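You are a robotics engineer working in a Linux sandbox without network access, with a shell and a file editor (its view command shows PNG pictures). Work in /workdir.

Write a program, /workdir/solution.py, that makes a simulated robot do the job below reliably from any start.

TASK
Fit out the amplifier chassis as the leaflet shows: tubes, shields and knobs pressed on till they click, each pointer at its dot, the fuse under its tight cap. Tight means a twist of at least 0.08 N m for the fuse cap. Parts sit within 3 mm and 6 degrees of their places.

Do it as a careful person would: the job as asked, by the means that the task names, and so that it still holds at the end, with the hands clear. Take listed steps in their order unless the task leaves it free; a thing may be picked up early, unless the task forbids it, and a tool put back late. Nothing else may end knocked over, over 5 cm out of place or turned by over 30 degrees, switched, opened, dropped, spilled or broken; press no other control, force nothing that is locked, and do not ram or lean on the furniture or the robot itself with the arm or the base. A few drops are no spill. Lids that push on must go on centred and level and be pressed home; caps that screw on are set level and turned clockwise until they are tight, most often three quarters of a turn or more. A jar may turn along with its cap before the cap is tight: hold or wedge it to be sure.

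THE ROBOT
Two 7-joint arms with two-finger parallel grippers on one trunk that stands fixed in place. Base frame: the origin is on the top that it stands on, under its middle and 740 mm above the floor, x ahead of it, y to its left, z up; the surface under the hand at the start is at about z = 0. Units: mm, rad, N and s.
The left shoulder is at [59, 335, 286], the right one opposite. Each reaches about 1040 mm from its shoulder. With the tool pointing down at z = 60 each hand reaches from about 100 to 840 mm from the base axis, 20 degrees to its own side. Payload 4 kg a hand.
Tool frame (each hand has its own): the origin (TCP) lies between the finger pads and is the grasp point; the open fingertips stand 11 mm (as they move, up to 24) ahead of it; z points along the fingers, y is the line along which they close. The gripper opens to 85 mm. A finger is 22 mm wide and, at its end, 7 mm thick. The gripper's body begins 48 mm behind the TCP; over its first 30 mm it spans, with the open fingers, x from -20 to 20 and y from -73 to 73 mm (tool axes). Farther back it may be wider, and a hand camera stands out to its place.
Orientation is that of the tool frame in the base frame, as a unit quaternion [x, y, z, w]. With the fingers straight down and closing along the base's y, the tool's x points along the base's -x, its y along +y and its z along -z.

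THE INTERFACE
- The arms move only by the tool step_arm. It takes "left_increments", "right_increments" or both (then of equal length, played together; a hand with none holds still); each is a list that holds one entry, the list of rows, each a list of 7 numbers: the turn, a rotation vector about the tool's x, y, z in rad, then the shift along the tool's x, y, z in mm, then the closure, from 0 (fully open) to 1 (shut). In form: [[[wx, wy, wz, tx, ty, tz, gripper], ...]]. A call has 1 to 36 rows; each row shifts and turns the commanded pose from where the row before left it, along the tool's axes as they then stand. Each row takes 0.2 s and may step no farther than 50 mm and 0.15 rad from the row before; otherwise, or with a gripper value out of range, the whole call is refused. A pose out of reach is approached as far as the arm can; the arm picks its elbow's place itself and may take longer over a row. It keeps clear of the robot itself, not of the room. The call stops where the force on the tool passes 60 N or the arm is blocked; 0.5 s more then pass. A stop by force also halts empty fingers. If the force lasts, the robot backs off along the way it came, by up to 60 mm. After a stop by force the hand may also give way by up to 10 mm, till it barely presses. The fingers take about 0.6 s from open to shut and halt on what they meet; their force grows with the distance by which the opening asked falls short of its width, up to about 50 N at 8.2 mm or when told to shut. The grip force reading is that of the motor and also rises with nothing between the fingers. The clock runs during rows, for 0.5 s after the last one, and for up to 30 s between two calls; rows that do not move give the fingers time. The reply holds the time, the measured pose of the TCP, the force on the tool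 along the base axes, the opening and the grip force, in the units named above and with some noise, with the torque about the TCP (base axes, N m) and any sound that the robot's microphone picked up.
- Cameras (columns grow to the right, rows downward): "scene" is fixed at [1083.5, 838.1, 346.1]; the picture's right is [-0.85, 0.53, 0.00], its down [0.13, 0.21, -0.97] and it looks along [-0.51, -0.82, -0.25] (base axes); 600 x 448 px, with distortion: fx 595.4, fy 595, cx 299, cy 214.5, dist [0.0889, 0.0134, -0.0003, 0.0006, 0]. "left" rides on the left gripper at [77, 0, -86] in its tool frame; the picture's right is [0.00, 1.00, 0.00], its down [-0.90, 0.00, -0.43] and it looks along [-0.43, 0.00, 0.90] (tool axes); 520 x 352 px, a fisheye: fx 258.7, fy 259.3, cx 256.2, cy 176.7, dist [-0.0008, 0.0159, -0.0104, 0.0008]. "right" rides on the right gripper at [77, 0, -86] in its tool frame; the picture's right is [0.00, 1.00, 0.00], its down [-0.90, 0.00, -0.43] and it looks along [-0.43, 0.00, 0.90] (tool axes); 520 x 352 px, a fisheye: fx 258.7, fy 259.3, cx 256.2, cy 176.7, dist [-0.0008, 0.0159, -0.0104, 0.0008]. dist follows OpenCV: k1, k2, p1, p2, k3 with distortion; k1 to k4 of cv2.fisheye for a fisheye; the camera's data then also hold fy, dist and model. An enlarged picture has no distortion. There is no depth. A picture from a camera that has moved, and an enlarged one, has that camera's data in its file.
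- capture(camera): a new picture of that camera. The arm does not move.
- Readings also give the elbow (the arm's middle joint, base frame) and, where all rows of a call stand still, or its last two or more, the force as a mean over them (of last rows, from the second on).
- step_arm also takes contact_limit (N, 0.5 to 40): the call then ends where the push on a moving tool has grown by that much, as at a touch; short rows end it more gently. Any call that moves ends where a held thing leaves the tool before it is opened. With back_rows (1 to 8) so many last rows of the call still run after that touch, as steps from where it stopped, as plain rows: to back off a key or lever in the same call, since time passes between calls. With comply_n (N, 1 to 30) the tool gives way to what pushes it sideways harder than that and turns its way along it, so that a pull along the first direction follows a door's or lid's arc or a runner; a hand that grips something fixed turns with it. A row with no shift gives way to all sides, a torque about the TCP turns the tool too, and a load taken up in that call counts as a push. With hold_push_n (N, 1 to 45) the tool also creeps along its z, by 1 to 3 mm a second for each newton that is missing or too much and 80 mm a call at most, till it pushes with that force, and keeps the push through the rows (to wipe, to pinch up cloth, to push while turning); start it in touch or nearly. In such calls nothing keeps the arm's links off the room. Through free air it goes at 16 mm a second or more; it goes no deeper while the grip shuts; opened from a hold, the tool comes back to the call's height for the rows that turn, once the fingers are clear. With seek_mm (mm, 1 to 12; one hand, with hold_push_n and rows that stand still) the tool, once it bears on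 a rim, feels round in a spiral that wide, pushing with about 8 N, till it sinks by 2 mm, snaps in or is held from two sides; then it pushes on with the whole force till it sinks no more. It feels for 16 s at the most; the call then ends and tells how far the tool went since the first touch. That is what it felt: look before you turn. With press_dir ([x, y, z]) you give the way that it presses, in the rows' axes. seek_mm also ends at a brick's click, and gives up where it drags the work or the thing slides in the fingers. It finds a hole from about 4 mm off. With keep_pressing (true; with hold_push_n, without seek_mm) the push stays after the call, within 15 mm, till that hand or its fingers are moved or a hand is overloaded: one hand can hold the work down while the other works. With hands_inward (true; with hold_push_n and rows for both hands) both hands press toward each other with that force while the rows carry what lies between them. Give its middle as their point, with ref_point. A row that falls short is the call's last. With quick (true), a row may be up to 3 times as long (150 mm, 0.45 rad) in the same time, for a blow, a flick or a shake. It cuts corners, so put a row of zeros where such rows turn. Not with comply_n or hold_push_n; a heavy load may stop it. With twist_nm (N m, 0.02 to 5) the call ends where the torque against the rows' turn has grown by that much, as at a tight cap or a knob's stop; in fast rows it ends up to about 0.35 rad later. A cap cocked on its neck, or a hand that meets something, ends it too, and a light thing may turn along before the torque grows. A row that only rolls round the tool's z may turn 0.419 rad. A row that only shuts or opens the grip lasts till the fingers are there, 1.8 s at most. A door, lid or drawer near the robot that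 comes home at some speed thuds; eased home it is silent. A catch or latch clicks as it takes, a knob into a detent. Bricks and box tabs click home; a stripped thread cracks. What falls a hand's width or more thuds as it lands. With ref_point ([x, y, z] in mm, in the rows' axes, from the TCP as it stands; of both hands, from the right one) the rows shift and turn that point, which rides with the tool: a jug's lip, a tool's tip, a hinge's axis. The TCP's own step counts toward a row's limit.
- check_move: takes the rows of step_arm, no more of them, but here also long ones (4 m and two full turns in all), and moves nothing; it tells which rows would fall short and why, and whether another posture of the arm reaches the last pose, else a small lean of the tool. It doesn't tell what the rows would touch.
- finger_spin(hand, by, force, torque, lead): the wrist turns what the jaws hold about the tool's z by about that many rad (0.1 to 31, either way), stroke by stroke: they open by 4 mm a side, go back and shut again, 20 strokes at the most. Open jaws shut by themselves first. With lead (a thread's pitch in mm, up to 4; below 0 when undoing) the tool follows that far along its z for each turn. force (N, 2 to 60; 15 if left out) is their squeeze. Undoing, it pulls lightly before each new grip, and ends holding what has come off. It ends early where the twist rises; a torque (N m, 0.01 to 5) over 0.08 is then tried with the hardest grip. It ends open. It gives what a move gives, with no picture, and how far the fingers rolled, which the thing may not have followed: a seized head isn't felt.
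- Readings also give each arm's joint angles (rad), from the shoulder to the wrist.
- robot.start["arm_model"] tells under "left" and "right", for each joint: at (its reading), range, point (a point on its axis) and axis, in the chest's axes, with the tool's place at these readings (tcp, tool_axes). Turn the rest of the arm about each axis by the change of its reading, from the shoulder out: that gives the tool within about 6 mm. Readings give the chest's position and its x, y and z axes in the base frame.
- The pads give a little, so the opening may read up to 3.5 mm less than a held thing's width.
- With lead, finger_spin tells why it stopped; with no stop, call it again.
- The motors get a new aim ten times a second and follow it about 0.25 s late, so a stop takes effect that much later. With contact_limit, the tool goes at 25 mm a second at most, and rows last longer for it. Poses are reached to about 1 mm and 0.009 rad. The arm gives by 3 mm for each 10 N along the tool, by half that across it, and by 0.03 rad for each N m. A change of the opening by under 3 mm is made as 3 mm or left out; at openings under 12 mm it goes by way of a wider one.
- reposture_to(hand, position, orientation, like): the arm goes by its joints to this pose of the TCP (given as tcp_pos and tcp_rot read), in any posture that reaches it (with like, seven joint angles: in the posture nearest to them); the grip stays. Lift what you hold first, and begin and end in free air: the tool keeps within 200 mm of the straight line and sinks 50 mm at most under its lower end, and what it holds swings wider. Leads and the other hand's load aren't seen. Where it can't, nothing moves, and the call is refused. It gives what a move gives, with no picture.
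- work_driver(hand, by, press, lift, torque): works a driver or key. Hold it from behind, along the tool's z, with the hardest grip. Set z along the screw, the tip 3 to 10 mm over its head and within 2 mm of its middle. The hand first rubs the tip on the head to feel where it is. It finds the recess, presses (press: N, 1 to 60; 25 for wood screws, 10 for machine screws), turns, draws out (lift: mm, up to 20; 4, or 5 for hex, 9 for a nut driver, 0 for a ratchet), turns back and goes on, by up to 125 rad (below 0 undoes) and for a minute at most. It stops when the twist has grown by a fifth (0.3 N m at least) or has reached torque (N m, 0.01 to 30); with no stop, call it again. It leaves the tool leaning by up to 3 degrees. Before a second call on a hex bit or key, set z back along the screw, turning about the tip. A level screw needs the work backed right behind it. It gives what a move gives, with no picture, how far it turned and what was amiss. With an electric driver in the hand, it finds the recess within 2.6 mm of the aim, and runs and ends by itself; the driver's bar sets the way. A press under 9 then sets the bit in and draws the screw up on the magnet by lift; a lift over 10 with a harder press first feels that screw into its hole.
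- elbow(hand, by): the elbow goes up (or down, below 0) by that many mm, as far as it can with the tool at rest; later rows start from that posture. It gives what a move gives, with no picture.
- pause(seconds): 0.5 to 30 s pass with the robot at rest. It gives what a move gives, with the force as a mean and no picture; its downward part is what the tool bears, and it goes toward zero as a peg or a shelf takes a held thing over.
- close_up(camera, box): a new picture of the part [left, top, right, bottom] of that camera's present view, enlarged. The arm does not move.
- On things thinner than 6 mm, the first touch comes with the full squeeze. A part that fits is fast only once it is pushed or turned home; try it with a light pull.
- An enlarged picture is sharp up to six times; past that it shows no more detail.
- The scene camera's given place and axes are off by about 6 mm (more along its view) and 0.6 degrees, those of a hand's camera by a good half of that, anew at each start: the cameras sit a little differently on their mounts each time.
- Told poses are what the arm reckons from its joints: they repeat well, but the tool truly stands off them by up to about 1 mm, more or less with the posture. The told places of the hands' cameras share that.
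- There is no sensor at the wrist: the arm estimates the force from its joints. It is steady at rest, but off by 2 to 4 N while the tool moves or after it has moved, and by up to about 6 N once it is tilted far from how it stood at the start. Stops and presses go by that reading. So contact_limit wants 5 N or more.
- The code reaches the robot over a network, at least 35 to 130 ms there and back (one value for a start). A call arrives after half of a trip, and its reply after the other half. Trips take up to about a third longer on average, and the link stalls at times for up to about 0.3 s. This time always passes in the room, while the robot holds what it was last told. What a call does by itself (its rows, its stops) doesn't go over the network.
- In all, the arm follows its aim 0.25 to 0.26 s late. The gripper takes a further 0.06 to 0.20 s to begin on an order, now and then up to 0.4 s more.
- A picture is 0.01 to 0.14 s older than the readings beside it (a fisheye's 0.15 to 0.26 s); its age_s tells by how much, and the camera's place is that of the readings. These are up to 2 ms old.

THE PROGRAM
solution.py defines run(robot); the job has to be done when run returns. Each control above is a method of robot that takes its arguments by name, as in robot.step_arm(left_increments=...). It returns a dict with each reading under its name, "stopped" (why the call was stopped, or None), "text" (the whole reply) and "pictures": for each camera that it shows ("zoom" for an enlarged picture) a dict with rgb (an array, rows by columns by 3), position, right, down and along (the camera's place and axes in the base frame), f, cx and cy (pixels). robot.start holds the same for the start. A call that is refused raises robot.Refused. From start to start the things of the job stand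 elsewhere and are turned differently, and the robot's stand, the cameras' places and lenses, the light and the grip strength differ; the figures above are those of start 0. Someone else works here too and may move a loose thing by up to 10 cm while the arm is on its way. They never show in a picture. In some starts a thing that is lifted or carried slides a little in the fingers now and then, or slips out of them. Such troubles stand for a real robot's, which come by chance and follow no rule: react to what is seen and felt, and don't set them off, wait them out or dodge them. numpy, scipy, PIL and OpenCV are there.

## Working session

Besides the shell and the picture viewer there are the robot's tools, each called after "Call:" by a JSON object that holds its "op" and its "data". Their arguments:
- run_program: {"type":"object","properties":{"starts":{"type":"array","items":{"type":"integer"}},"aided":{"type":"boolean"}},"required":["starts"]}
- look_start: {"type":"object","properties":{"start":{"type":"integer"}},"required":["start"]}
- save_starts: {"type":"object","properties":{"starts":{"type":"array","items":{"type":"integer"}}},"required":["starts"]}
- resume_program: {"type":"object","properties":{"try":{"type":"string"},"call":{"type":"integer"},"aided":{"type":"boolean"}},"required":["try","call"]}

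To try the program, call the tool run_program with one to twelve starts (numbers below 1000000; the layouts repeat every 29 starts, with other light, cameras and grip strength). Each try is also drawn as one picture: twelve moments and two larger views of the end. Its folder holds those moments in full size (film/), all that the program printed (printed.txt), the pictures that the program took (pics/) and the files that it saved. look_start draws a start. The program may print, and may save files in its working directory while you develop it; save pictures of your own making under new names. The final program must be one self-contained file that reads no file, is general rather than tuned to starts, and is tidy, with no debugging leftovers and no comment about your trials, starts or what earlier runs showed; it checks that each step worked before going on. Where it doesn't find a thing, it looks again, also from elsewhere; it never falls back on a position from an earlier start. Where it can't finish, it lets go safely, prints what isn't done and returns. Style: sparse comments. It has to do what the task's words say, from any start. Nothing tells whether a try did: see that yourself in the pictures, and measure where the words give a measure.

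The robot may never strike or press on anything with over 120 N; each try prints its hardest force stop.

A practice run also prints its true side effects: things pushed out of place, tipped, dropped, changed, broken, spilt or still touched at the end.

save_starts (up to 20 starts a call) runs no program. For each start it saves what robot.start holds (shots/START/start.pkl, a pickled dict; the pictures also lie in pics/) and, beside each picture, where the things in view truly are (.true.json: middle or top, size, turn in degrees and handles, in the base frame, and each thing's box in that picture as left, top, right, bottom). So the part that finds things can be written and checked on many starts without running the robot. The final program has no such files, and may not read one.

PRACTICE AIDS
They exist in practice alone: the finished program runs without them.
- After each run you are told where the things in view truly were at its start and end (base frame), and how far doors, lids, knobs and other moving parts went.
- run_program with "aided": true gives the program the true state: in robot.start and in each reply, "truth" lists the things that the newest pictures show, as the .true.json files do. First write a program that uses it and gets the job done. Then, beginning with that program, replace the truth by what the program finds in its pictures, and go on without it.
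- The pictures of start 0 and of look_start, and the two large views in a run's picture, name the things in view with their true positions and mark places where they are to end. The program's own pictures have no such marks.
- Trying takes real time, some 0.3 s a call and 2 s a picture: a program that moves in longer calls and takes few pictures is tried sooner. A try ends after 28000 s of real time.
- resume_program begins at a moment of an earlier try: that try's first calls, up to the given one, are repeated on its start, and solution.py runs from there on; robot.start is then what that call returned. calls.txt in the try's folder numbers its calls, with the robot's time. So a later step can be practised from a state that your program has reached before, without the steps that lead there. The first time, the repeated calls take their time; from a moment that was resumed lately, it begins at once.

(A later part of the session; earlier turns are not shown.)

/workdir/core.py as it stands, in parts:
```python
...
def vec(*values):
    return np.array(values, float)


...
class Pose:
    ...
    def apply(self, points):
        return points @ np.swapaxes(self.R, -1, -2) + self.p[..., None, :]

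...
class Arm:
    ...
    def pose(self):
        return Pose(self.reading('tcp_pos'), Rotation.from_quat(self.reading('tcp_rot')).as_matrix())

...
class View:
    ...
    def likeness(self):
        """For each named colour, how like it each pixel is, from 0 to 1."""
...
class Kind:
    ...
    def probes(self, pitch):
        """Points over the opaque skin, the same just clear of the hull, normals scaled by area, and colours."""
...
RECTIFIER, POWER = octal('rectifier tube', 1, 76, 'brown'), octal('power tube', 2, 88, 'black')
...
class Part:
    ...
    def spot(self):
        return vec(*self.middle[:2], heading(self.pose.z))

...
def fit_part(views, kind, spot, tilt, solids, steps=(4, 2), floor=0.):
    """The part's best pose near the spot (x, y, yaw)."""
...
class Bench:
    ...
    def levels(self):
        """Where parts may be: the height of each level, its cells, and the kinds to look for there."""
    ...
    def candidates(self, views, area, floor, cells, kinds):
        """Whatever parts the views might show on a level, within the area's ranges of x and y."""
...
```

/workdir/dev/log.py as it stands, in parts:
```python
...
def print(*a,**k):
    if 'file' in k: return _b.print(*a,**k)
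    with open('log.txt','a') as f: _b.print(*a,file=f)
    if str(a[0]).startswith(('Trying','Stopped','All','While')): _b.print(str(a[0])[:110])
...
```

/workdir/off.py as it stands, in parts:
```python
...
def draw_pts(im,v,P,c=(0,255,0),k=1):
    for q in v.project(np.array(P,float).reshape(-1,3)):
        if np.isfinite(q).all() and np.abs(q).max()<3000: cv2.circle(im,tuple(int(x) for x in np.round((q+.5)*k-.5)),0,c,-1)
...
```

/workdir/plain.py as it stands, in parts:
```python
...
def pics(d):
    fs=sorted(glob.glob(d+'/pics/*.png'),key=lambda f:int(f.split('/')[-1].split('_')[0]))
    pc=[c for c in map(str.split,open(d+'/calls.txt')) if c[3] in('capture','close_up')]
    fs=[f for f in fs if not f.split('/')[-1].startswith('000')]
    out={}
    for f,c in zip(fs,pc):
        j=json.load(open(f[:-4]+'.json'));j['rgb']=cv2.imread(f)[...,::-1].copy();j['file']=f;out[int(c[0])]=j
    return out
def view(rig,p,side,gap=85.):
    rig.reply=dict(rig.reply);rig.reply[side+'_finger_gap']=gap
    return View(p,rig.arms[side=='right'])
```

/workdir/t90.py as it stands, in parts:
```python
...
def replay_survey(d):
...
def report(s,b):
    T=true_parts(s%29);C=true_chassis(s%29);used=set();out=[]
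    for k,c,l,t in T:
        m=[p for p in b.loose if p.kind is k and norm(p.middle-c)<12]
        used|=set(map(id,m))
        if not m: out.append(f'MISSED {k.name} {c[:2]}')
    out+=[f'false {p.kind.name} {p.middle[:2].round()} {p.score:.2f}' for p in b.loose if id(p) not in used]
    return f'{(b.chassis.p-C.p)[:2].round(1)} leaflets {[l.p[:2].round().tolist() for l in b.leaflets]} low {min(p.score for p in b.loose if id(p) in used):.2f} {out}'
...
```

Call:
{"op": "run_program", "data": {"starts": [2004,2006,2007,2009,2010,2011,2012,2013,2022,2027,2029,2051], "aided": true}}

```text
start 2004: the program ran to its end; ended at 97 s after 68 calls; force stops 0; side effects: none; picture: runs/048_start2004/film.png
truly, at the start (base frame, mm): amplifier chassis middle [575.0, 520.0, 58.0], turned 83.0 degrees; cartridge fuse middle [672.0, 244.0, 22.0], turned 90.0 degrees; rectifier tube middle [565.0, 215.0, 48.0], turned 90.0 degrees; power tube middle [510.0, 83.0, 16.0], turned -154.0 degrees; power tube middle [460.0, 262.0, 16.0], turned -74.0 degrees; preamp tube middle [602.0, 90.0, 11.0], turned -74.0 degrees; preamp tube middle [630.0, 215.0, 41.0], turned 90.0 degrees; preamp tube middle [630.0, 273.0, 41.0], turned 90.0 degrees; tube shield middle [650.0, 772.0, 32.0], turned 64.0 degrees; tube shield middle [408.0, 829.0, 15.0], turned -14.0 degrees; tube shield middle [498.0, 823.0, 15.0], turned 33.0 degrees; fuse cap middle [745.0, 834.0, 12.0], turned -33.0 degrees; red pointer knob middle [563.0, 850.0, 9.0], turned -33.0 degrees; black pointer knob middle [733.0, 695.0, 9.0], turned 27.0 degrees; black pointer knob middle [745.0, 893.0, 9.0], turned -171.0 degrees; cream pointer knob middle [570.0, 757.0, 9.0], turned 157.0 degrees
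truly, at the end (base frame, mm): amplifier chassis middle [575.0, 520.0, 58.0], turned 83.0 degrees; cartridge fuse middle [672.0, 244.0, 22.0], turned 90.0 degrees; rectifier tube middle [565.0, 215.0, 48.0], turned 90.0 degrees; power tube middle [510.0, 83.0, 16.0], turned -154.0 degrees; power tube middle [460.0, 262.0, 16.0], turned -74.0 degrees; preamp tube middle [602.0, 90.0, 11.0], turned -74.0 degrees; preamp tube middle [630.0, 215.0, 41.0], turned 90.0 degrees; preamp tube middle [630.0, 273.0, 41.0], turned 90.0 degrees; tube shield middle [650.0, 772.0, 32.0], turned 64.0 degrees; tube shield middle [408.0, 829.0, 15.0], turned -14.0 degrees; tube shield middle [498.0, 823.0, 15.0], turned 33.0 degrees; fuse cap middle [745.0, 834.0, 12.0], turned -33.0 degrees; red pointer knob middle [563.0, 850.0, 9.0], turned -33.0 degrees; black pointer knob middle [733.0, 695.0, 9.0], turned 27.0 degrees; black pointer knob middle [745.0, 893.0, 9.0], turned -171.0 degrees; cream pointer knob middle [570.0, 757.0, 9.0], turned 157.0 degrees
chassis [2.7 0.2] share 0.9 leaflets [0.68, 0.48, 0.1] [0.76, 0.48] rack 0.73 mounts [[2.3, -1.7, 6.9, -0.6, 0.3, 0.0]] ([], 15) doubts 0

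start 2006: the program ran to its end; ended at 173 s after 100 calls; force stops 0; side effects: none; picture: runs/048_start2006/film.png
truly, at the start (base frame, mm): amplifier chassis middle [650.0, 20.0, 58.0], turned 90.0 degrees; cartridge fuse middle [722.0, -256.0, 22.0], turned 90.0 degrees; rectifier tube middle [615.0, -285.0, 48.0], turned 90.0 degrees; power tube middle [656.0, -431.0, 16.0], turned -93.0 degrees; power tube middle [558.0, -230.0, 16.0], turned -20.0 degrees; preamp tube middle [710.0, -408.0, 11.0], turned 103.0 degrees; preamp tube middle [680.0, -285.0, 41.0], turned 90.0 degrees; preamp tube middle [695.0, -184.0, 11.0], turned 77.0 degrees; tube shield middle [561.0, 261.0, 15.0], turned -93.0 degrees; tube shield middle [712.0, 278.0, 32.0], turned 112.0 degrees; tube shield middle [425.0, 329.0, 15.0], turned 25.0 degrees; fuse cap middle [725.0, 410.0, 12.0], turned -163.0 degrees; red pointer knob middle [718.0, 340.0, 9.0], turned -177.0 degrees; black pointer knob middle [767.0, 281.0, 9.0], turned 15.0 degrees; black pointer knob middle [530.0, 385.0, 9.0], turned 14.0 degrees; cream pointer knob middle [637.0, 275.0, 9.0], turned 30.0 degrees
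truly, at the end (base frame, mm): amplifier chassis middle [650.0, 20.0, 58.0], turned 90.0 degrees; cartridge fuse middle [722.0, -256.0, 22.0], turned 90.0 degrees; rectifier tube middle [615.0, -285.0, 48.0], turned 90.0 degrees; power tube middle [656.0, -431.0, 16.0], turned -93.0 degrees; power tube middle [558.0, -230.0, 16.0], turned -20.0 degrees; preamp tube middle [710.0, -408.0, 11.0], turned 103.0 degrees; preamp tube middle [680.0, -285.0, 41.0], turned 90.0 degrees; preamp tube middle [695.0, -184.0, 11.0], turned 77.0 degrees; tube shield middle [561.0, 261.0, 15.0], turned -93.0 degrees; tube shield middle [712.0, 278.0, 32.0], turned 112.0 degrees; tube shield middle [425.0, 329.0, 15.0], turned 25.0 degrees; fuse cap middle [725.0, 410.0, 12.0], turned -163.0 degrees; red pointer knob middle [718.0, 340.0, 9.0], turned -177.0 degrees; black pointer knob middle [767.0, 281.0, 9.0], turned 15.0 degrees; black pointer knob middle [530.0, 385.0, 9.0], turned 14.0 degrees; cream pointer knob middle [637.0, 275.0, 9.0], turned 30.0 degrees
chassis [ 2.9 -0.3] share 0.99 leaflets [0.77, 0.61, 0.0] [0.76, 0.61] rack 0.81 mounts [[0.8, 0.7, -5.5, -0.1, -0.1, -0.1], [-1.3, 1.0, 1.3, -0.2, -0.1, 0.3]] ([], 15) doubts 1 ([], 15)

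start 2007: the program ran to its end; ended at 90 s after 68 calls; force stops 0; side effects: none; picture: runs/048_start2007/film.png
truly, at the start (base frame, mm): amplifier chassis middle [646.0, 416.0, 58.0], turned 90.0 degrees; cartridge fuse middle [748.0, 142.0, 22.0], turned 88.0 degrees; rectifier tube middle [640.0, 116.0, 48.0], turned 88.0 degrees; power tube middle [564.0, -25.0, 16.0], turned -114.0 degrees; power tube middle [565.0, 157.0, 16.0], turned 7.0 degrees; preamp tube middle [688.0, -39.0, 11.0], turned -120.0 degrees; preamp tube middle [705.0, 115.0, 41.0], turned 88.0 degrees; preamp tube middle [706.0, 173.0, 41.0], turned 88.0 degrees; tube shield middle [572.0, 651.0, 15.0], turned 4.0 degrees; tube shield middle [465.0, 735.0, 15.0], turned 39.0 degrees; tube shield middle [639.0, 766.0, 15.0], turned -173.0 degrees; fuse cap middle [764.0, 803.0, 12.0], turned 80.0 degrees; red pointer knob middle [723.0, 728.0, 9.0], turned -5.0 degrees; black pointer knob middle [774.0, 529.0, 9.0], turned -102.0 degrees; black pointer knob middle [549.0, 725.0, 9.0], turned -108.0 degrees; cream pointer knob middle [626.0, 707.0, 9.0], turned 73.0 degrees
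truly, at the end (base frame, mm): amplifier chassis middle [646.0, 416.0, 58.0], turned 90.0 degrees; cartridge fuse middle [748.0, 142.0, 22.0], turned 88.0 degrees; rectifier tube middle [640.0, 116.0, 48.0], turned 88.0 degrees; power tube middle [564.0, -25.0, 16.0], turned -114.0 degrees; power tube middle [565.0, 157.0, 16.0], turned 7.0 degrees; preamp tube middle [688.0, -39.0, 11.0], turned -120.0 degrees; preamp tube middle [705.0, 115.0, 41.0], turned 88.0 degrees; preamp tube middle [706.0, 173.0, 41.0], turned 88.0 degrees; tube shield middle [572.0, 651.0, 15.0], turned 4.0 degrees; tube shield middle [465.0, 735.0, 15.0], turned 39.0 degrees; tube shield middle [639.0, 766.0, 15.0], turned -173.0 degrees; fuse cap middle [764.0, 803.0, 12.0], turned 80.0 degrees; red pointer knob middle [723.0, 728.0, 9.0], turned -5.0 degrees; black pointer knob middle [774.0, 529.0, 9.0], turned -102.0 degrees; black pointer knob middle [549.0, 725.0, 9.0], turned -108.0 degrees; cream pointer knob middle [626.0, 707.0, 9.0], turned 73.0 degrees
chassis [ 1.3 -1.3] share 0.98 leaflets [0.72, 0.63, 0.09] [0.69, 0.65] rack 0.7 mounts [[-0.6, -2.2, -6.0, 0.5, -0.0, 0.2]] ([], 15) doubts 0

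start 2009: the program ran to its end; ended at 129 s after 77 calls; force stops 0; side effects: none; picture: runs/048_start2009/film.png
truly, at the start (base frame, mm): amplifier chassis middle [643.0, 419.0, 58.0], turned 90.0 degrees; cartridge fuse middle [722.0, 144.0, 22.0], turned 90.0 degrees; rectifier tube middle [516.0, 96.0, 17.0], turned 89.0 degrees; power tube middle [572.0, -5.0, 16.0], turned -35.0 degrees; power tube middle [564.0, 182.0, 16.0], turned 14.0 degrees; preamp tube middle [640.0, -9.0, 11.0], turned 77.0 degrees; preamp tube middle [680.0, 56.0, 41.0], turned -91.0 degrees; preamp tube middle [663.0, 218.0, 11.0], turned 90.0 degrees; tube shield middle [606.0, 668.0, 15.0], turned 81.0 degrees; tube shield middle [509.0, 714.0, 15.0], turned 170.0 degrees; tube shield middle [446.0, 788.0, 15.0], turned -26.0 degrees; fuse cap middle [754.0, 782.0, 12.0], turned -105.0 degrees; red pointer knob middle [702.0, 722.0, 9.0], turned 111.0 degrees; black pointer knob middle [796.0, 697.0, 9.0], turned -78.0 degrees; black pointer knob middle [611.0, 783.0, 9.0], turned 65.0 degrees; cream pointer knob middle [544.0, 661.0, 9.0], turned 81.0 degrees
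truly, at the end (base frame, mm): amplifier chassis middle [643.0, 419.0, 58.0], turned 90.0 degrees; cartridge fuse middle [722.0, 144.0, 22.0], turned 90.0 degrees; rectifier tube middle [516.0, 96.0, 17.0], turned 89.0 degrees; power tube middle [572.0, -5.0, 16.0], turned -35.0 degrees; power tube middle [564.0, 182.0, 16.0], turned 14.0 degrees; preamp tube middle [640.0, -9.0, 11.0], turned 77.0 degrees; preamp tube middle [680.0, 56.0, 41.0], turned -91.0 degrees; preamp tube middle [663.0, 218.0, 11.0], turned 90.0 degrees; tube shield middle [606.0, 668.0, 15.0], turned 81.0 degrees; tube shield middle [509.0, 714.0, 15.0], turned 170.0 degrees; tube shield middle [446.0, 788.0, 15.0], turned -26.0 degrees; fuse cap middle [754.0, 782.0, 12.0], turned -105.0 degrees; red pointer knob middle [702.0, 722.0, 9.0], turned 111.0 degrees; black pointer knob middle [796.0, 697.0, 9.0], turned -78.0 degrees; black pointer knob middle [611.0, 783.0, 9.0], turned 65.0 degrees; cream pointer knob middle [544.0, 661.0, 9.0], turned 81.0 degrees
chassis [1.3 0.3] share 0.9 leaflets [0.77, 0.69, 0.04] [0.75, 0.69] rack 0.89 mounts [[0.9, -0.7, -4.0, -0.1, -0.2, -0.1]] ([], 15) doubts 1 ([], 15)

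start 2010: the program ran to its end; ended at 123 s after 74 calls; force stops 0; side effects: none; picture: runs/048_start2010/film.png
truly, at the start (base frame, mm): amplifier chassis middle [650.0, 356.0, 58.0], turned 89.0 degrees; cartridge fuse middle [732.0, 92.0, 22.0], turned 87.0 degrees; rectifier tube middle [624.0, 69.0, 48.0], turned 87.0 degrees; power tube middle [632.0, -73.0, 16.0], turned -158.0 degrees; power tube middle [627.0, 127.0, 54.0], turned 87.0 degrees; preamp tube middle [694.0, -34.0, 11.0], turned -11.0 degrees; preamp tube middle [689.0, 65.0, 41.0], turned 87.0 degrees; preamp tube middle [692.0, 123.0, 41.0], turned 87.0 degrees; tube shield middle [581.0, 612.0, 32.0], turned 73.0 degrees; tube shield middle [591.0, 676.0, 32.0], turned 112.0 degrees; tube shield middle [429.0, 773.0, 15.0], turned 46.0 degrees; fuse cap middle [744.0, 688.0, 12.0], turned -147.0 degrees; red pointer knob middle [680.0, 697.0, 9.0], turned 146.0 degrees; black pointer knob middle [806.0, 626.0, 9.0], turned -176.0 degrees; black pointer knob middle [518.0, 666.0, 9.0], turned -175.0 degrees; cream pointer knob middle [646.0, 572.0, 9.0], turned -69.0 degrees
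truly, at the end (base frame, mm): amplifier chassis middle [650.0, 356.0, 58.0], turned 89.0 degrees; rectifier tube middle [624.0, 69.0, 48.0], turned 87.0 degrees; power tube middle [632.0, -73.0, 16.0], turned -158.0 degrees; power tube middle [627.0, 127.0, 54.0], turned 87.0 degrees; preamp tube middle [694.0, -34.0, 11.0], turned -11.0 degrees; preamp tube middle [689.0, 65.0, 41.0], turned 87.0 degrees; preamp tube middle [692.0, 123.0, 41.0], turned 87.0 degrees; tube shield middle [581.0, 612.0, 32.0], turned 73.0 degrees; tube shield middle [591.0, 676.0, 32.0], turned 112.0 degrees; tube shield middle [429.0, 773.0, 15.0], turned 46.0 degrees; fuse cap middle [744.0, 688.0, 12.0], turned -147.0 degrees; red pointer knob middle [680.0, 697.0, 9.0], turned 146.0 degrees; black pointer knob middle [806.0, 626.0, 9.0], turned -176.0 degrees; black pointer knob middle [518.0, 666.0, 9.0], turned -175.0 degrees; cream pointer knob middle [646.0, 572.0, 9.0], turned -69.0 degrees; yellow album tape middle [705.0, -185.0, 43.0], turned 90.0 degrees
chassis [2.4 0.2] share 0.99 leaflets [0.74, 0.65, -0.06] [0.77, 0.66] rack 0.74 mounts [[1.3, -2.8, 8.9, -0.1, 0.2, 0.2]] (['false preamp tube [ 708. -244.] 0.41'], 16) doubts 1 ([], 15)

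start 2011: the program ran to its end; ended at 133 s after 90 calls; force stops 0; side effects: none; picture: runs/048_start2011/film.png
truly, at the start (base frame, mm): amplifier chassis middle [616.0, 24.0, 58.0], turned 88.0 degrees; cartridge fuse middle [740.0, -264.0, 22.0], turned 91.0 degrees; rectifier tube middle [634.0, -295.0, 48.0], turned 91.0 degrees; power tube middle [635.0, -353.0, 54.0], turned 91.0 degrees; power tube middle [560.0, -217.0, 16.0], turned 2.0 degrees; preamp tube middle [693.0, -435.0, 11.0], turned -129.0 degrees; preamp tube middle [699.0, -293.0, 41.0], turned 91.0 degrees; preamp tube middle [698.0, -235.0, 41.0], turned 91.0 degrees; tube shield middle [534.0, 272.0, 15.0], turned 105.0 degrees; tube shield middle [569.0, 350.0, 15.0], turned 124.0 degrees; tube shield middle [456.0, 360.0, 15.0], turned -81.0 degrees; fuse cap middle [682.0, 386.0, 12.0], turned 24.0 degrees; red pointer knob middle [691.0, 324.0, 9.0], turned 132.0 degrees; black pointer knob middle [798.0, 228.0, 9.0], turned -31.0 degrees; black pointer knob middle [754.0, 309.0, 9.0], turned 26.0 degrees; cream pointer knob middle [617.0, 277.0, 9.0], turned 66.0 degrees
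truly, at the end (base frame, mm): amplifier chassis middle [616.0, 24.0, 58.0], turned 88.0 degrees; cartridge fuse middle [740.0, -264.0, 22.0], turned 91.0 degrees; rectifier tube middle [634.0, -295.0, 48.0], turned 91.0 degrees; power tube middle [635.0, -353.0, 54.0], turned 91.0 degrees; power tube middle [560.0, -217.0, 16.0], turned 2.0 degrees; preamp tube middle [693.0, -435.0, 11.0], turned -129.0 degrees; preamp tube middle [699.0, -293.0, 41.0], turned 91.0 degrees; preamp tube middle [698.0, -235.0, 41.0], turned 91.0 degrees; tube shield middle [534.0, 272.0, 15.0], turned 105.0 degrees; tube shield middle [569.0, 350.0, 15.0], turned 124.0 degrees; tube shield middle [456.0, 360.0, 15.0], turned -81.0 degrees; fuse cap middle [682.0, 386.0, 12.0], turned 24.0 degrees; red pointer knob middle [691.0, 324.0, 9.0], turned 132.0 degrees; black pointer knob middle [798.0, 228.0, 9.0], turned -31.0 degrees; black pointer knob middle [754.0, 309.0, 9.0], turned 26.0 degrees; cream pointer knob middle [617.0, 277.0, 9.0], turned 66.0 degrees
chassis [2.6 0.3] share 0.94 leaflets [0.81, 0.61, -0.02] [0.8, 0.6] rack 0.6 mounts [[-3.7, -4.0, -8.8, -0.4, -0.0, -0.1], [-3.5, 1.2, 1.8, 0.0, 0.2, 0.4]] ([], 15) doubts 0

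start 2012: the program ran to its end; ended at 137 s after 91 calls; force stops 0; side effects: none; picture: runs/048_start2012/film.png
truly, at the start (base frame, mm): amplifier chassis middle [700.0, 70.0, 58.0], turned 90.0 degrees; rectifier tube middle [601.0, -268.0, 16.0], turned -103.0 degrees; power tube middle [688.0, -393.0, 16.0], turned -113.0 degrees; power tube middle [559.0, -196.0, 16.0], turned -88.0 degrees; preamp tube middle [709.0, -341.0, 11.0], turned -157.0 degrees; preamp tube middle [730.0, -235.0, 41.0], turned 90.0 degrees; preamp tube middle [746.0, -135.0, 11.0], turned -178.0 degrees; tube shield middle [636.0, 344.0, 15.0], turned 39.0 degrees; tube shield middle [509.0, 369.0, 15.0], turned -171.0 degrees; tube shield middle [505.0, 448.0, 15.0], turned 161.0 degrees; fuse cap middle [780.0, 345.0, 12.0], turned 137.0 degrees; red pointer knob middle [778.0, 401.0, 9.0], turned 159.0 degrees; black pointer knob middle [843.0, 222.0, 9.0], turned 70.0 degrees; black pointer knob middle [734.0, 449.0, 9.0], turned -90.0 degrees; cream pointer knob middle [707.0, 320.0, 9.0], turned 156.0 degrees; amplifier leaflet middle [451.0, 107.0, 133.0], turned 89.0 degrees
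truly, at the end (base frame, mm): amplifier chassis middle [700.0, 70.0, 58.0], turned 90.0 degrees; cartridge fuse middle [772.0, -206.0, 22.0], turned 90.0 degrees; rectifier tube middle [601.0, -268.0, 16.0], turned -103.0 degrees; power tube middle [688.0, -393.0, 16.0], turned -113.0 degrees; power tube middle [559.0, -196.0, 16.0], turned -88.0 degrees; preamp tube middle [709.0, -341.0, 11.0], turned -157.0 degrees; preamp tube middle [730.0, -235.0, 41.0], turned 90.0 degrees; preamp tube middle [746.0, -135.0, 11.0], turned -178.0 degrees; tube shield middle [636.0, 344.0, 15.0], turned 39.0 degrees; tube shield middle [509.0, 369.0, 15.0], turned -171.0 degrees; tube shield middle [505.0, 448.0, 15.0], turned 161.0 degrees; fuse cap middle [780.0, 345.0, 12.0], turned 137.0 degrees; red pointer knob middle [778.0, 401.0, 9.0], turned 159.0 degrees; black pointer knob middle [843.0, 222.0, 9.0], turned 70.0 degrees; black pointer knob middle [734.0, 449.0, 9.0], turned -90.0 degrees; cream pointer knob middle [707.0, 320.0, 9.0], turned 156.0 degrees
chassis [ 2.2 -0.3] share 0.97 leaflets [0.68, 0.71, -0.08] [0.67, 0.69] rack 0.91 mounts [[-3.6, -0.4, 4.1, -0.3, 0.3, 0.1], [2.6, 1.3, 2.4, -0.0, 0.0, 0.0]] ([], 15) doubts 0

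start 2013: the program ran to its end; ended at 126 s after 91 calls; force stops 0; side effects: none; picture: runs/048_start2013/film.png
truly, at the start (base frame, mm): amplifier chassis middle [697.0, 13.0, 58.0], turned 98.0 degrees; cartridge fuse middle [730.0, -251.0, 22.0], turned 90.0 degrees; rectifier tube middle [559.0, -313.0, 16.0], turned 75.0 degrees; power tube middle [657.0, -419.0, 16.0], turned -115.0 degrees; power tube middle [499.0, -224.0, 16.0], turned -105.0 degrees; preamp tube middle [689.0, -339.0, 41.0], turned 90.0 degrees; preamp tube middle [688.0, -281.0, 41.0], turned 90.0 degrees; preamp tube middle [688.0, -223.0, 41.0], turned 90.0 degrees; tube shield middle [570.0, 259.0, 15.0], turned -71.0 degrees; tube shield middle [588.0, 387.0, 15.0], turned 1.0 degrees; tube shield middle [398.0, 402.0, 15.0], turned -132.0 degrees; fuse cap middle [756.0, 406.0, 12.0], turned 175.0 degrees; red pointer knob middle [548.0, 329.0, 9.0], turned 111.0 degrees; black pointer knob middle [750.0, 248.0, 9.0], turned -78.0 degrees; black pointer knob middle [646.0, 328.0, 9.0], turned 119.0 degrees; cream pointer knob middle [641.0, 247.0, 9.0], turned 62.0 degrees
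truly, at the end (base frame, mm): amplifier chassis middle [697.0, 13.0, 58.0], turned 98.0 degrees; cartridge fuse middle [730.0, -251.0, 22.0], turned 90.0 degrees; rectifier tube middle [559.0, -313.0, 16.0], turned 75.0 degrees; power tube middle [657.0, -419.0, 16.0], turned -115.0 degrees; power tube middle [499.0, -224.0, 16.0], turned -105.0 degrees; preamp tube middle [689.0, -339.0, 41.0], turned 90.0 degrees; preamp tube middle [688.0, -281.0, 41.0], turned 90.0 degrees; preamp tube middle [688.0, -223.0, 41.0], turned 90.0 degrees; tube shield middle [570.0, 259.0, 15.0], turned -71.0 degrees; tube shield middle [588.0, 387.0, 15.0], turned 1.0 degrees; tube shield middle [398.0, 402.0, 15.0], turned -132.0 degrees; fuse cap middle [756.0, 406.0, 12.0], turned 175.0 degrees; red pointer knob middle [548.0, 329.0, 9.0], turned 111.0 degrees; black pointer knob middle [750.0, 248.0, 9.0], turned -78.0 degrees; black pointer knob middle [646.0, 328.0, 9.0], turned 119.0 degrees; cream pointer knob middle [641.0, 247.0, 9.0], turned 62.0 degrees
chassis [ 2.2 -0.1] share 0.99 leaflets [0.8, 0.63, 0.01] [0.8, 0.63] rack 0.72 mounts [[0.1, -0.2, -4.6, -0.1, -0.2, 0.2], [2.4, -1.4, -3.4, -0.2, -0.0, -0.0]] ([], 15) doubts 0

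start 2022: the program ran to its end; ended at 165 s after 99 calls; force stops 0; side effects: none; picture: runs/048_start2022/film.png
truly, at the start (base frame, mm): amplifier chassis middle [689.0, 6.0, 58.0], turned 92.0 degrees; cartridge fuse middle [761.0, -253.0, 22.0], turned 93.0 degrees; rectifier tube middle [565.0, -254.0, 16.0], turned -6.0 degrees; power tube middle [576.0, -336.0, 44.0], turned 38.0 degrees; power tube middle [412.0, -216.0, 16.0], turned -167.0 degrees; preamp tube middle [683.0, -402.0, 11.0], turned -108.0 degrees; preamp tube middle [721.0, -284.0, 41.0], turned 93.0 degrees; preamp tube middle [718.0, -226.0, 41.0], turned 93.0 degrees; tube shield middle [553.0, 258.0, 15.0], turned -100.0 degrees; tube shield middle [493.0, 363.0, 15.0], turned 107.0 degrees; tube shield middle [561.0, 351.0, 15.0], turned 74.0 degrees; fuse cap middle [775.0, 324.0, 12.0], turned -21.0 degrees; red pointer knob middle [627.0, 355.0, 9.0], turned -22.0 degrees; black pointer knob middle [690.0, 228.0, 9.0], turned 170.0 degrees; black pointer knob middle [768.0, 401.0, 9.0], turned 173.0 degrees; cream pointer knob middle [546.0, 160.0, 9.0], turned -108.0 degrees
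truly, at the end (base frame, mm): amplifier chassis middle [689.0, 6.0, 58.0], turned 92.0 degrees; cartridge fuse middle [761.0, -253.0, 22.0], turned 93.0 degrees; rectifier tube middle [565.0, -254.0, 16.0], turned -6.0 degrees; power tube middle [576.0, -336.0, 44.0], turned 38.0 degrees; power tube middle [412.0, -216.0, 16.0], turned -167.0 degrees; preamp tube middle [683.0, -402.0, 11.0], turned -108.0 degrees; preamp tube middle [721.0, -284.0, 41.0], turned 93.0 degrees; preamp tube middle [718.0, -226.0, 41.0], turned 93.0 degrees; tube shield middle [553.0, 258.0, 15.0], turned -100.0 degrees; tube shield middle [493.0, 363.0, 15.0], turned 107.0 degrees; tube shield middle [561.0, 351.0, 15.0], turned 74.0 degrees; fuse cap middle [775.0, 324.0, 12.0], turned -21.0 degrees; red pointer knob middle [627.0, 355.0, 9.0], turned -22.0 degrees; black pointer knob middle [690.0, 228.0, 9.0], turned 170.0 degrees; black pointer knob middle [768.0, 401.0, 9.0], turned 173.0 degrees; cream pointer knob middle [546.0, 160.0, 9.0], turned -108.0 degrees
chassis [ 2.  -0.5] share 0.86 leaflets [0.74, 0.58, -0.01] [0.76, 0.66] rack 0.83 mounts [[1.1, 2.5, -3.1, -0.0, 0.3, -0.1], [-1.0, -0.6, -3.9, -0.2, -0.3, -0.1]] ([], 15) doubts 1 (['MISSED power tube [576.0, -336.0, 44.0]', 'false preamp tube [ 578. -334.] 0.38'], 15)

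start 2027: the program ran to its end; ended at 92 s after 68 calls; force stops 0; side effects: none; picture: runs/048_start2027/film.png
truly, at the start (base frame, mm): amplifier chassis middle [667.0, 480.0, 58.0], turned 88.0 degrees; cartridge fuse middle [675.0, 162.0, 22.0], turned 70.0 degrees; rectifier tube middle [565.0, 171.0, 48.0], turned 70.0 degrees; power tube middle [501.0, 57.0, 16.0], turned -158.0 degrees; power tube middle [474.0, 235.0, 16.0], turned -57.0 degrees; preamp tube middle [597.0, 50.0, 11.0], turned 133.0 degrees; preamp tube middle [626.0, 149.0, 41.0], turned 70.0 degrees; preamp tube middle [636.0, 249.0, 11.0], turned 76.0 degrees; tube shield middle [495.0, 663.0, 15.0], turned -91.0 degrees; tube shield middle [524.0, 754.0, 15.0], turned -90.0 degrees; tube shield middle [436.0, 834.0, 15.0], turned 145.0 degrees; fuse cap middle [687.0, 817.0, 12.0], turned 135.0 degrees; red pointer knob middle [632.0, 777.0, 9.0], turned 100.0 degrees; black pointer knob middle [578.0, 757.0, 9.0], turned 155.0 degrees; black pointer knob middle [547.0, 863.0, 9.0], turned -76.0 degrees; cream pointer knob middle [618.0, 703.0, 9.0], turned -152.0 degrees
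truly, at the end (base frame, mm): amplifier chassis middle [667.0, 480.0, 58.0], turned 88.0 degrees; cartridge fuse middle [675.0, 162.0, 22.0], turned 70.0 degrees; rectifier tube middle [565.0, 171.0, 48.0], turned 70.0 degrees; power tube middle [501.0, 57.0, 16.0], turned -158.0 degrees; power tube middle [474.0, 235.0, 16.0], turned -57.0 degrees; preamp tube middle [597.0, 50.0, 11.0], turned 133.0 degrees; preamp tube middle [626.0, 149.0, 41.0], turned 70.0 degrees; preamp tube middle [636.0, 249.0, 11.0], turned 76.0 degrees; tube shield middle [495.0, 663.0, 15.0], turned -91.0 degrees; tube shield middle [524.0, 754.0, 15.0], turned -90.0 degrees; tube shield middle [436.0, 834.0, 15.0], turned 145.0 degrees; fuse cap middle [687.0, 817.0, 12.0], turned 135.0 degrees; red pointer knob middle [632.0, 777.0, 9.0], turned 100.0 degrees; black pointer knob middle [578.0, 757.0, 9.0], turned 155.0 degrees; black pointer knob middle [547.0, 863.0, 9.0], turned -76.0 degrees; cream pointer knob middle [618.0, 703.0, 9.0], turned -152.0 degrees
chassis [3.  0.7] share 0.99 leaflets [0.8, 0.6, 0.13] [0.79, 0.59] rack 0.82 mounts [[1.7, 1.2, 0.2, 0.0, -0.2, 0.0]] ([], 15) doubts 0

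start 2029: the program ran to its end; ended at 125 s after 74 calls; force stops 0; side effects: none; picture: runs/048_start2029/film.png
truly, at the start (base frame, mm): amplifier chassis middle [558.0, 520.0, 58.0], turned -91.0 degrees; rectifier tube middle [565.0, 215.0, 48.0], turned 90.0 degrees; power tube middle [506.0, 112.0, 16.0], turned -168.0 degrees; power tube middle [461.0, 267.0, 16.0], turned 13.0 degrees; preamp tube middle [652.0, 82.0, 11.0], turned -131.0 degrees; preamp tube middle [630.0, 215.0, 41.0], turned 90.0 degrees; preamp tube middle [630.0, 273.0, 41.0], turned 90.0 degrees; tube shield middle [521.0, 736.0, 32.0], turned 81.0 degrees; tube shield middle [461.0, 821.0, 32.0], turned 77.0 degrees; tube shield middle [444.0, 885.0, 15.0], turned -15.0 degrees; fuse cap middle [674.0, 846.0, 12.0], turned -109.0 degrees; red pointer knob middle [695.0, 737.0, 9.0], turned 144.0 degrees; black pointer knob middle [692.0, 634.0, 9.0], turned 93.0 degrees; black pointer knob middle [559.0, 872.0, 9.0], turned 177.0 degrees; cream pointer knob middle [587.0, 800.0, 9.0], turned 37.0 degrees; pickup leaflet middle [374.0, 20.0, 133.0], turned -90.0 degrees
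truly, at the end (base frame, mm): amplifier chassis middle [558.0, 520.0, 58.0], turned -91.0 degrees; cartridge fuse middle [672.0, 244.0, 22.0], turned 90.0 degrees; rectifier tube middle [565.0, 215.0, 48.0], turned 90.0 degrees; power tube middle [506.0, 112.0, 16.0], turned -168.0 degrees; power tube middle [461.0, 267.0, 16.0], turned 13.0 degrees; preamp tube middle [652.0, 82.0, 11.0], turned -131.0 degrees; preamp tube middle [630.0, 215.0, 41.0], turned 90.0 degrees; preamp tube middle [630.0, 273.0, 41.0], turned 90.0 degrees; tube shield middle [521.0, 736.0, 32.0], turned 81.0 degrees; tube shield middle [461.0, 821.0, 32.0], turned 77.0 degrees; tube shield middle [444.0, 885.0, 15.0], turned -15.0 degrees; fuse cap middle [674.0, 846.0, 12.0], turned -109.0 degrees; red pointer knob middle [695.0, 737.0, 9.0], turned 144.0 degrees; black pointer knob middle [692.0, 634.0, 9.0], turned 93.0 degrees; black pointer knob middle [559.0, 872.0, 9.0], turned 177.0 degrees; cream pointer knob middle [587.0, 800.0, 9.0], turned 37.0 degrees
chassis [-0.5 -1.8] share 0.98 leaflets [0.75, 0.47, 0.18] [0.75, 0.51] rack 0.73 mounts [[0.2, -0.7, 6.3, -0.1, 0.1, 0.2]] ([], 15) doubts 1 ([], 15)

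start 2051: the program ran to its end; ended at 126 s after 90 calls; force stops 0; side effects: none; picture: runs/048_start2051/film.png
truly, at the start (base frame, mm): amplifier chassis middle [689.0, 6.0, 58.0], turned 92.0 degrees; cartridge fuse middle [761.0, -253.0, 22.0], turned 93.0 degrees; rectifier tube middle [565.0, -254.0, 16.0], turned -6.0 degrees; power tube middle [576.0, -336.0, 44.0], turned 38.0 degrees; power tube middle [412.0, -216.0, 16.0], turned -167.0 degrees; preamp tube middle [683.0, -402.0, 11.0], turned -108.0 degrees; preamp tube middle [721.0, -284.0, 41.0], turned 93.0 degrees; preamp tube middle [718.0, -226.0, 41.0], turned 93.0 degrees; tube shield middle [553.0, 258.0, 15.0], turned -100.0 degrees; tube shield middle [493.0, 363.0, 15.0], turned 107.0 degrees; tube shield middle [561.0, 351.0, 15.0], turned 74.0 degrees; fuse cap middle [775.0, 324.0, 12.0], turned -21.0 degrees; red pointer knob middle [627.0, 355.0, 9.0], turned -22.0 degrees; black pointer knob middle [690.0, 228.0, 9.0], turned 170.0 degrees; black pointer knob middle [768.0, 401.0, 9.0], turned 173.0 degrees; cream pointer knob middle [546.0, 160.0, 9.0], turned -108.0 degrees
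truly, at the end (base frame, mm): amplifier chassis middle [689.0, 6.0, 58.0], turned 92.0 degrees; cartridge fuse middle [761.0, -253.0, 22.0], turned 93.0 degrees; rectifier tube middle [565.0, -254.0, 16.0], turned -6.0 degrees; power tube middle [576.0, -336.0, 44.0], turned 38.0 degrees; power tube middle [412.0, -216.0, 16.0], turned -167.0 degrees; preamp tube middle [683.0, -402.0, 11.0], turned -108.0 degrees; preamp tube middle [721.0, -284.0, 41.0], turned 93.0 degrees; preamp tube middle [718.0, -226.0, 41.0], turned 93.0 degrees; tube shield middle [553.0, 258.0, 15.0], turned -100.0 degrees; tube shield middle [493.0, 363.0, 15.0], turned 107.0 degrees; tube shield middle [561.0, 351.0, 15.0], turned 74.0 degrees; fuse cap middle [775.0, 324.0, 12.0], turned -21.0 degrees; red pointer knob middle [627.0, 355.0, 9.0], turned -22.0 degrees; black pointer knob middle [690.0, 228.0, 9.0], turned 170.0 degrees; black pointer knob middle [768.0, 401.0, 9.0], turned 173.0 degrees; cream pointer knob middle [546.0, 160.0, 9.0], turned -108.0 degrees
chassis [ 2.6 -0. ] share 0.87 leaflets [0.77, 0.65, -0.01] [0.76, 0.65] rack 0.8 mounts [[2.3, -1.6, -4.0, -0.2, -0.2, -0.2], [1.2, -1.3, 1.2, 0.1, 0.2, 0.2]] ([], 15) doubts 0
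```

```bash
cd /workdir && export OMP_NUM_THREADS=1 OPENBLAS_NUM_THREADS=1 && cat > t91.py <<'E'
from t90 import *
d='runs/048_start2022'
s,F=replay_survey(d);b=F.bench;print(report(s,b),F.doubts)
P=pics(d);last=sorted(P)[-2:]
V=[view(F.rig,P[c],'right') for c in last]
pickle.dump(dict(err=[a.mount_error for a in F.rig.arms],col=[a.bench_colour for a in F.rig.arms]),open('v/2022.pkl','wb'))
c=vec(576,-336,44);area=c[:2,None]+72*vec(-1,1)
for lv in b.levels():
    for p in sorted(b.candidates(V,area,*lv),key=lambda p:-p.score)[:12]: print(p.kind.name,p.spot.round(),p.tilt,round(p.score,2),round(p.evidence),round(p.area))
p=fit_part(V,POWER,vec(576,-336,0),0,b.screens);print(p.score,p.spot,p.evidence)
rows=[]
for v in V:
    im=bgr(v);pts=p.pose.apply(POWER.probes(6)[0]);im2=im.copy();draw_pts(im2,v,pts)
    rows.append(np.hstack([cv2.resize(x,(400,400)) for x in(im,im2,np.dstack([v.likeness['black']*255]*3).astype('u1'),np.dstack([v.likeness['metal']*255]*3).astype('u1'))]))
cv2.imwrite('v/m.png',np.vstack(rows))
E
python3 t91.py
```

```text
[ 0.8 -0.5] leaflets [[422.0, -478.0], [409.0, 71.0]] low 0.42 ['false preamp tube [ 480. -142.] 0.49'] [array([ 576.  , -336.49,   44.  ])]
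rectifier tube [ 564. -254.   66.] 90 0.59 404 1409
power tube [ 576. -336.    0.] 0 0.42 -1 1487
preamp tube [ 560. -342.    0.] 0 0.41 -4 430
rectifier tube [ 548. -282. -132.] 90 0.41 151 1404
preamp tube [ 576. -332.  -75.] 90 0.4 53 549
preamp tube [ 576. -332.  -75.] 90 0.4 53 549
preamp tube [ 568. -340.   -6.] 90 0.38 48 571
preamp tube [ 578. -340.   99.] 90 0.37 43 571
preamp tube [ 568. -258.   99.] 90 0.36 33 542
rectifier tube [ 546. -272. -171.] 90 0.35 67 1424
rectifier tube [ 556. -288. -105.] 90 0.33 46 1395
preamp tube [ 578. -336.  156.] 90 0.32 10 540
0.4191915870786051 [ 576. -336.    0.] -1.2023918385043075
```

View /workdir/v/m.png

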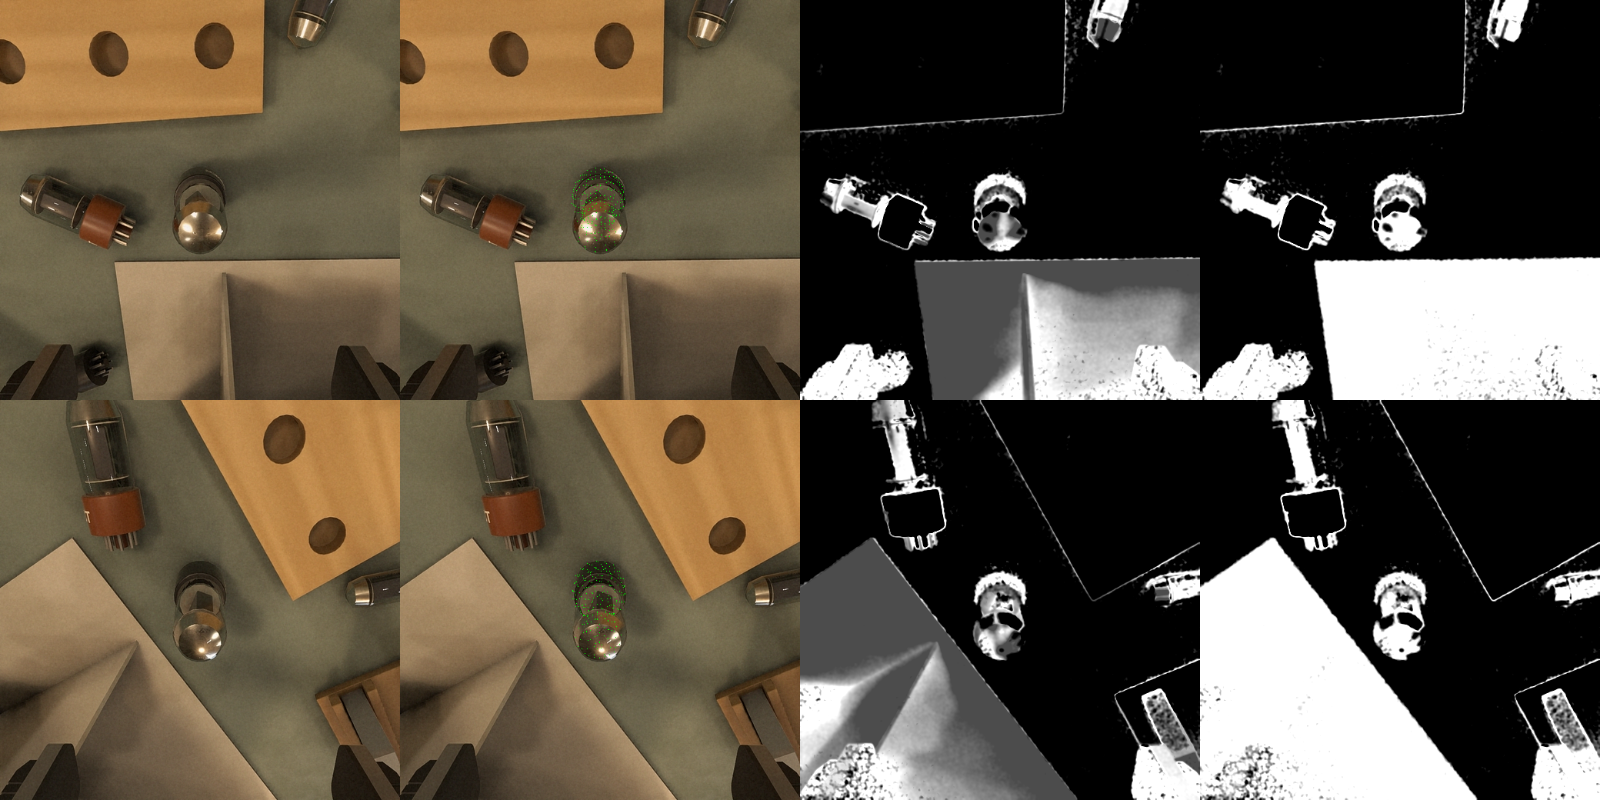

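```bash
cd /workdir; ls; wc -l src/*; cat build.py; grep -n "on_pins" -r src | head -40
```

```text
build.py
core.py
dev
ds
e1.py
e10.py
e11.py
e12.py
e2.py
e3.py
e4.py
e5.py
e6.py
e7.py
e8.py
e9.py
ed.py
errs.pkl
ev.py
fitch.py
kin.py
lib0.py
mapb.py
mont.py
off.py
ortho.py
pics
plain.py
runs
shots
shown.py
showv.py
solution.py
solution_044.py.bak
src
start0
sweeps.py
t1.py
t10.py
t11.py
t12.py
t13.py
t14.py
t14l.py
t15.py
t2.py
t20.py
t21.py
t22.py
t23.py
t24.py
t25.py
t26.py
t27.py
t3.py
t30.py
t31.py
t32.py
t33.py
t34.py
t35.py
t36.py
t37.py
t38.py
t39.py
t4.py
t40.py
t41.py
t42.py
t43.py
t44.py
t45.py
t46.py
t47.py
t48.py
t49.py
t5.py
t50.py
t51.py
t52.py
t53.py
t54.py
t55.py
t56.py
t57.py
t58.py
t59.py
t6.py
t60.py
t61.py
t62.py
t63.py
t64.py
t65.py
t66.py
t67.py
t68.py
t69.py
t7.py
t70.py
t71.py
t72.py
t73.py
t74.py
t75.py
t76.py
t77.py
t78.py
t79.py
t8.py
t80.py
t81.py
t82.py
t83.py
t84.py
t85.py
t86.py
t87.py
t88.py
t89.py
t9.py
t90.out
t90.py
t91.py
tab.py
v
   154 src/10_geometry.py
   327 src/20_arm.py
   219 src/30_view.py
    85 src/40_chassis.py
   308 src/45_parts.py
   289 src/50_bench.py
   255 src/60_plan.py
   161 src/70_survey.py
   288 src/80_job.py
  2086 total
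import glob,sys
src=''.join(open(f).read() for f in sorted(glob.glob('/workdir/src/*.py')))
open('/workdir/core.py','w').write(src)
for f in sys.argv[1:]: src+='\n\n'+open('/workdir/dev/'+f+'.py').read()
open('/workdir/solution.py','w').write(src.rstrip()+'\n')
src/45_parts.py:141:        on_pins = self.kind.hull[0][2] < self.kind.radius and not self.lying and not 5 < self.floor < 15
src/45_parts.py:142:        return (self.score - (0.42 if on_pins else 0.3)) * self.area
```

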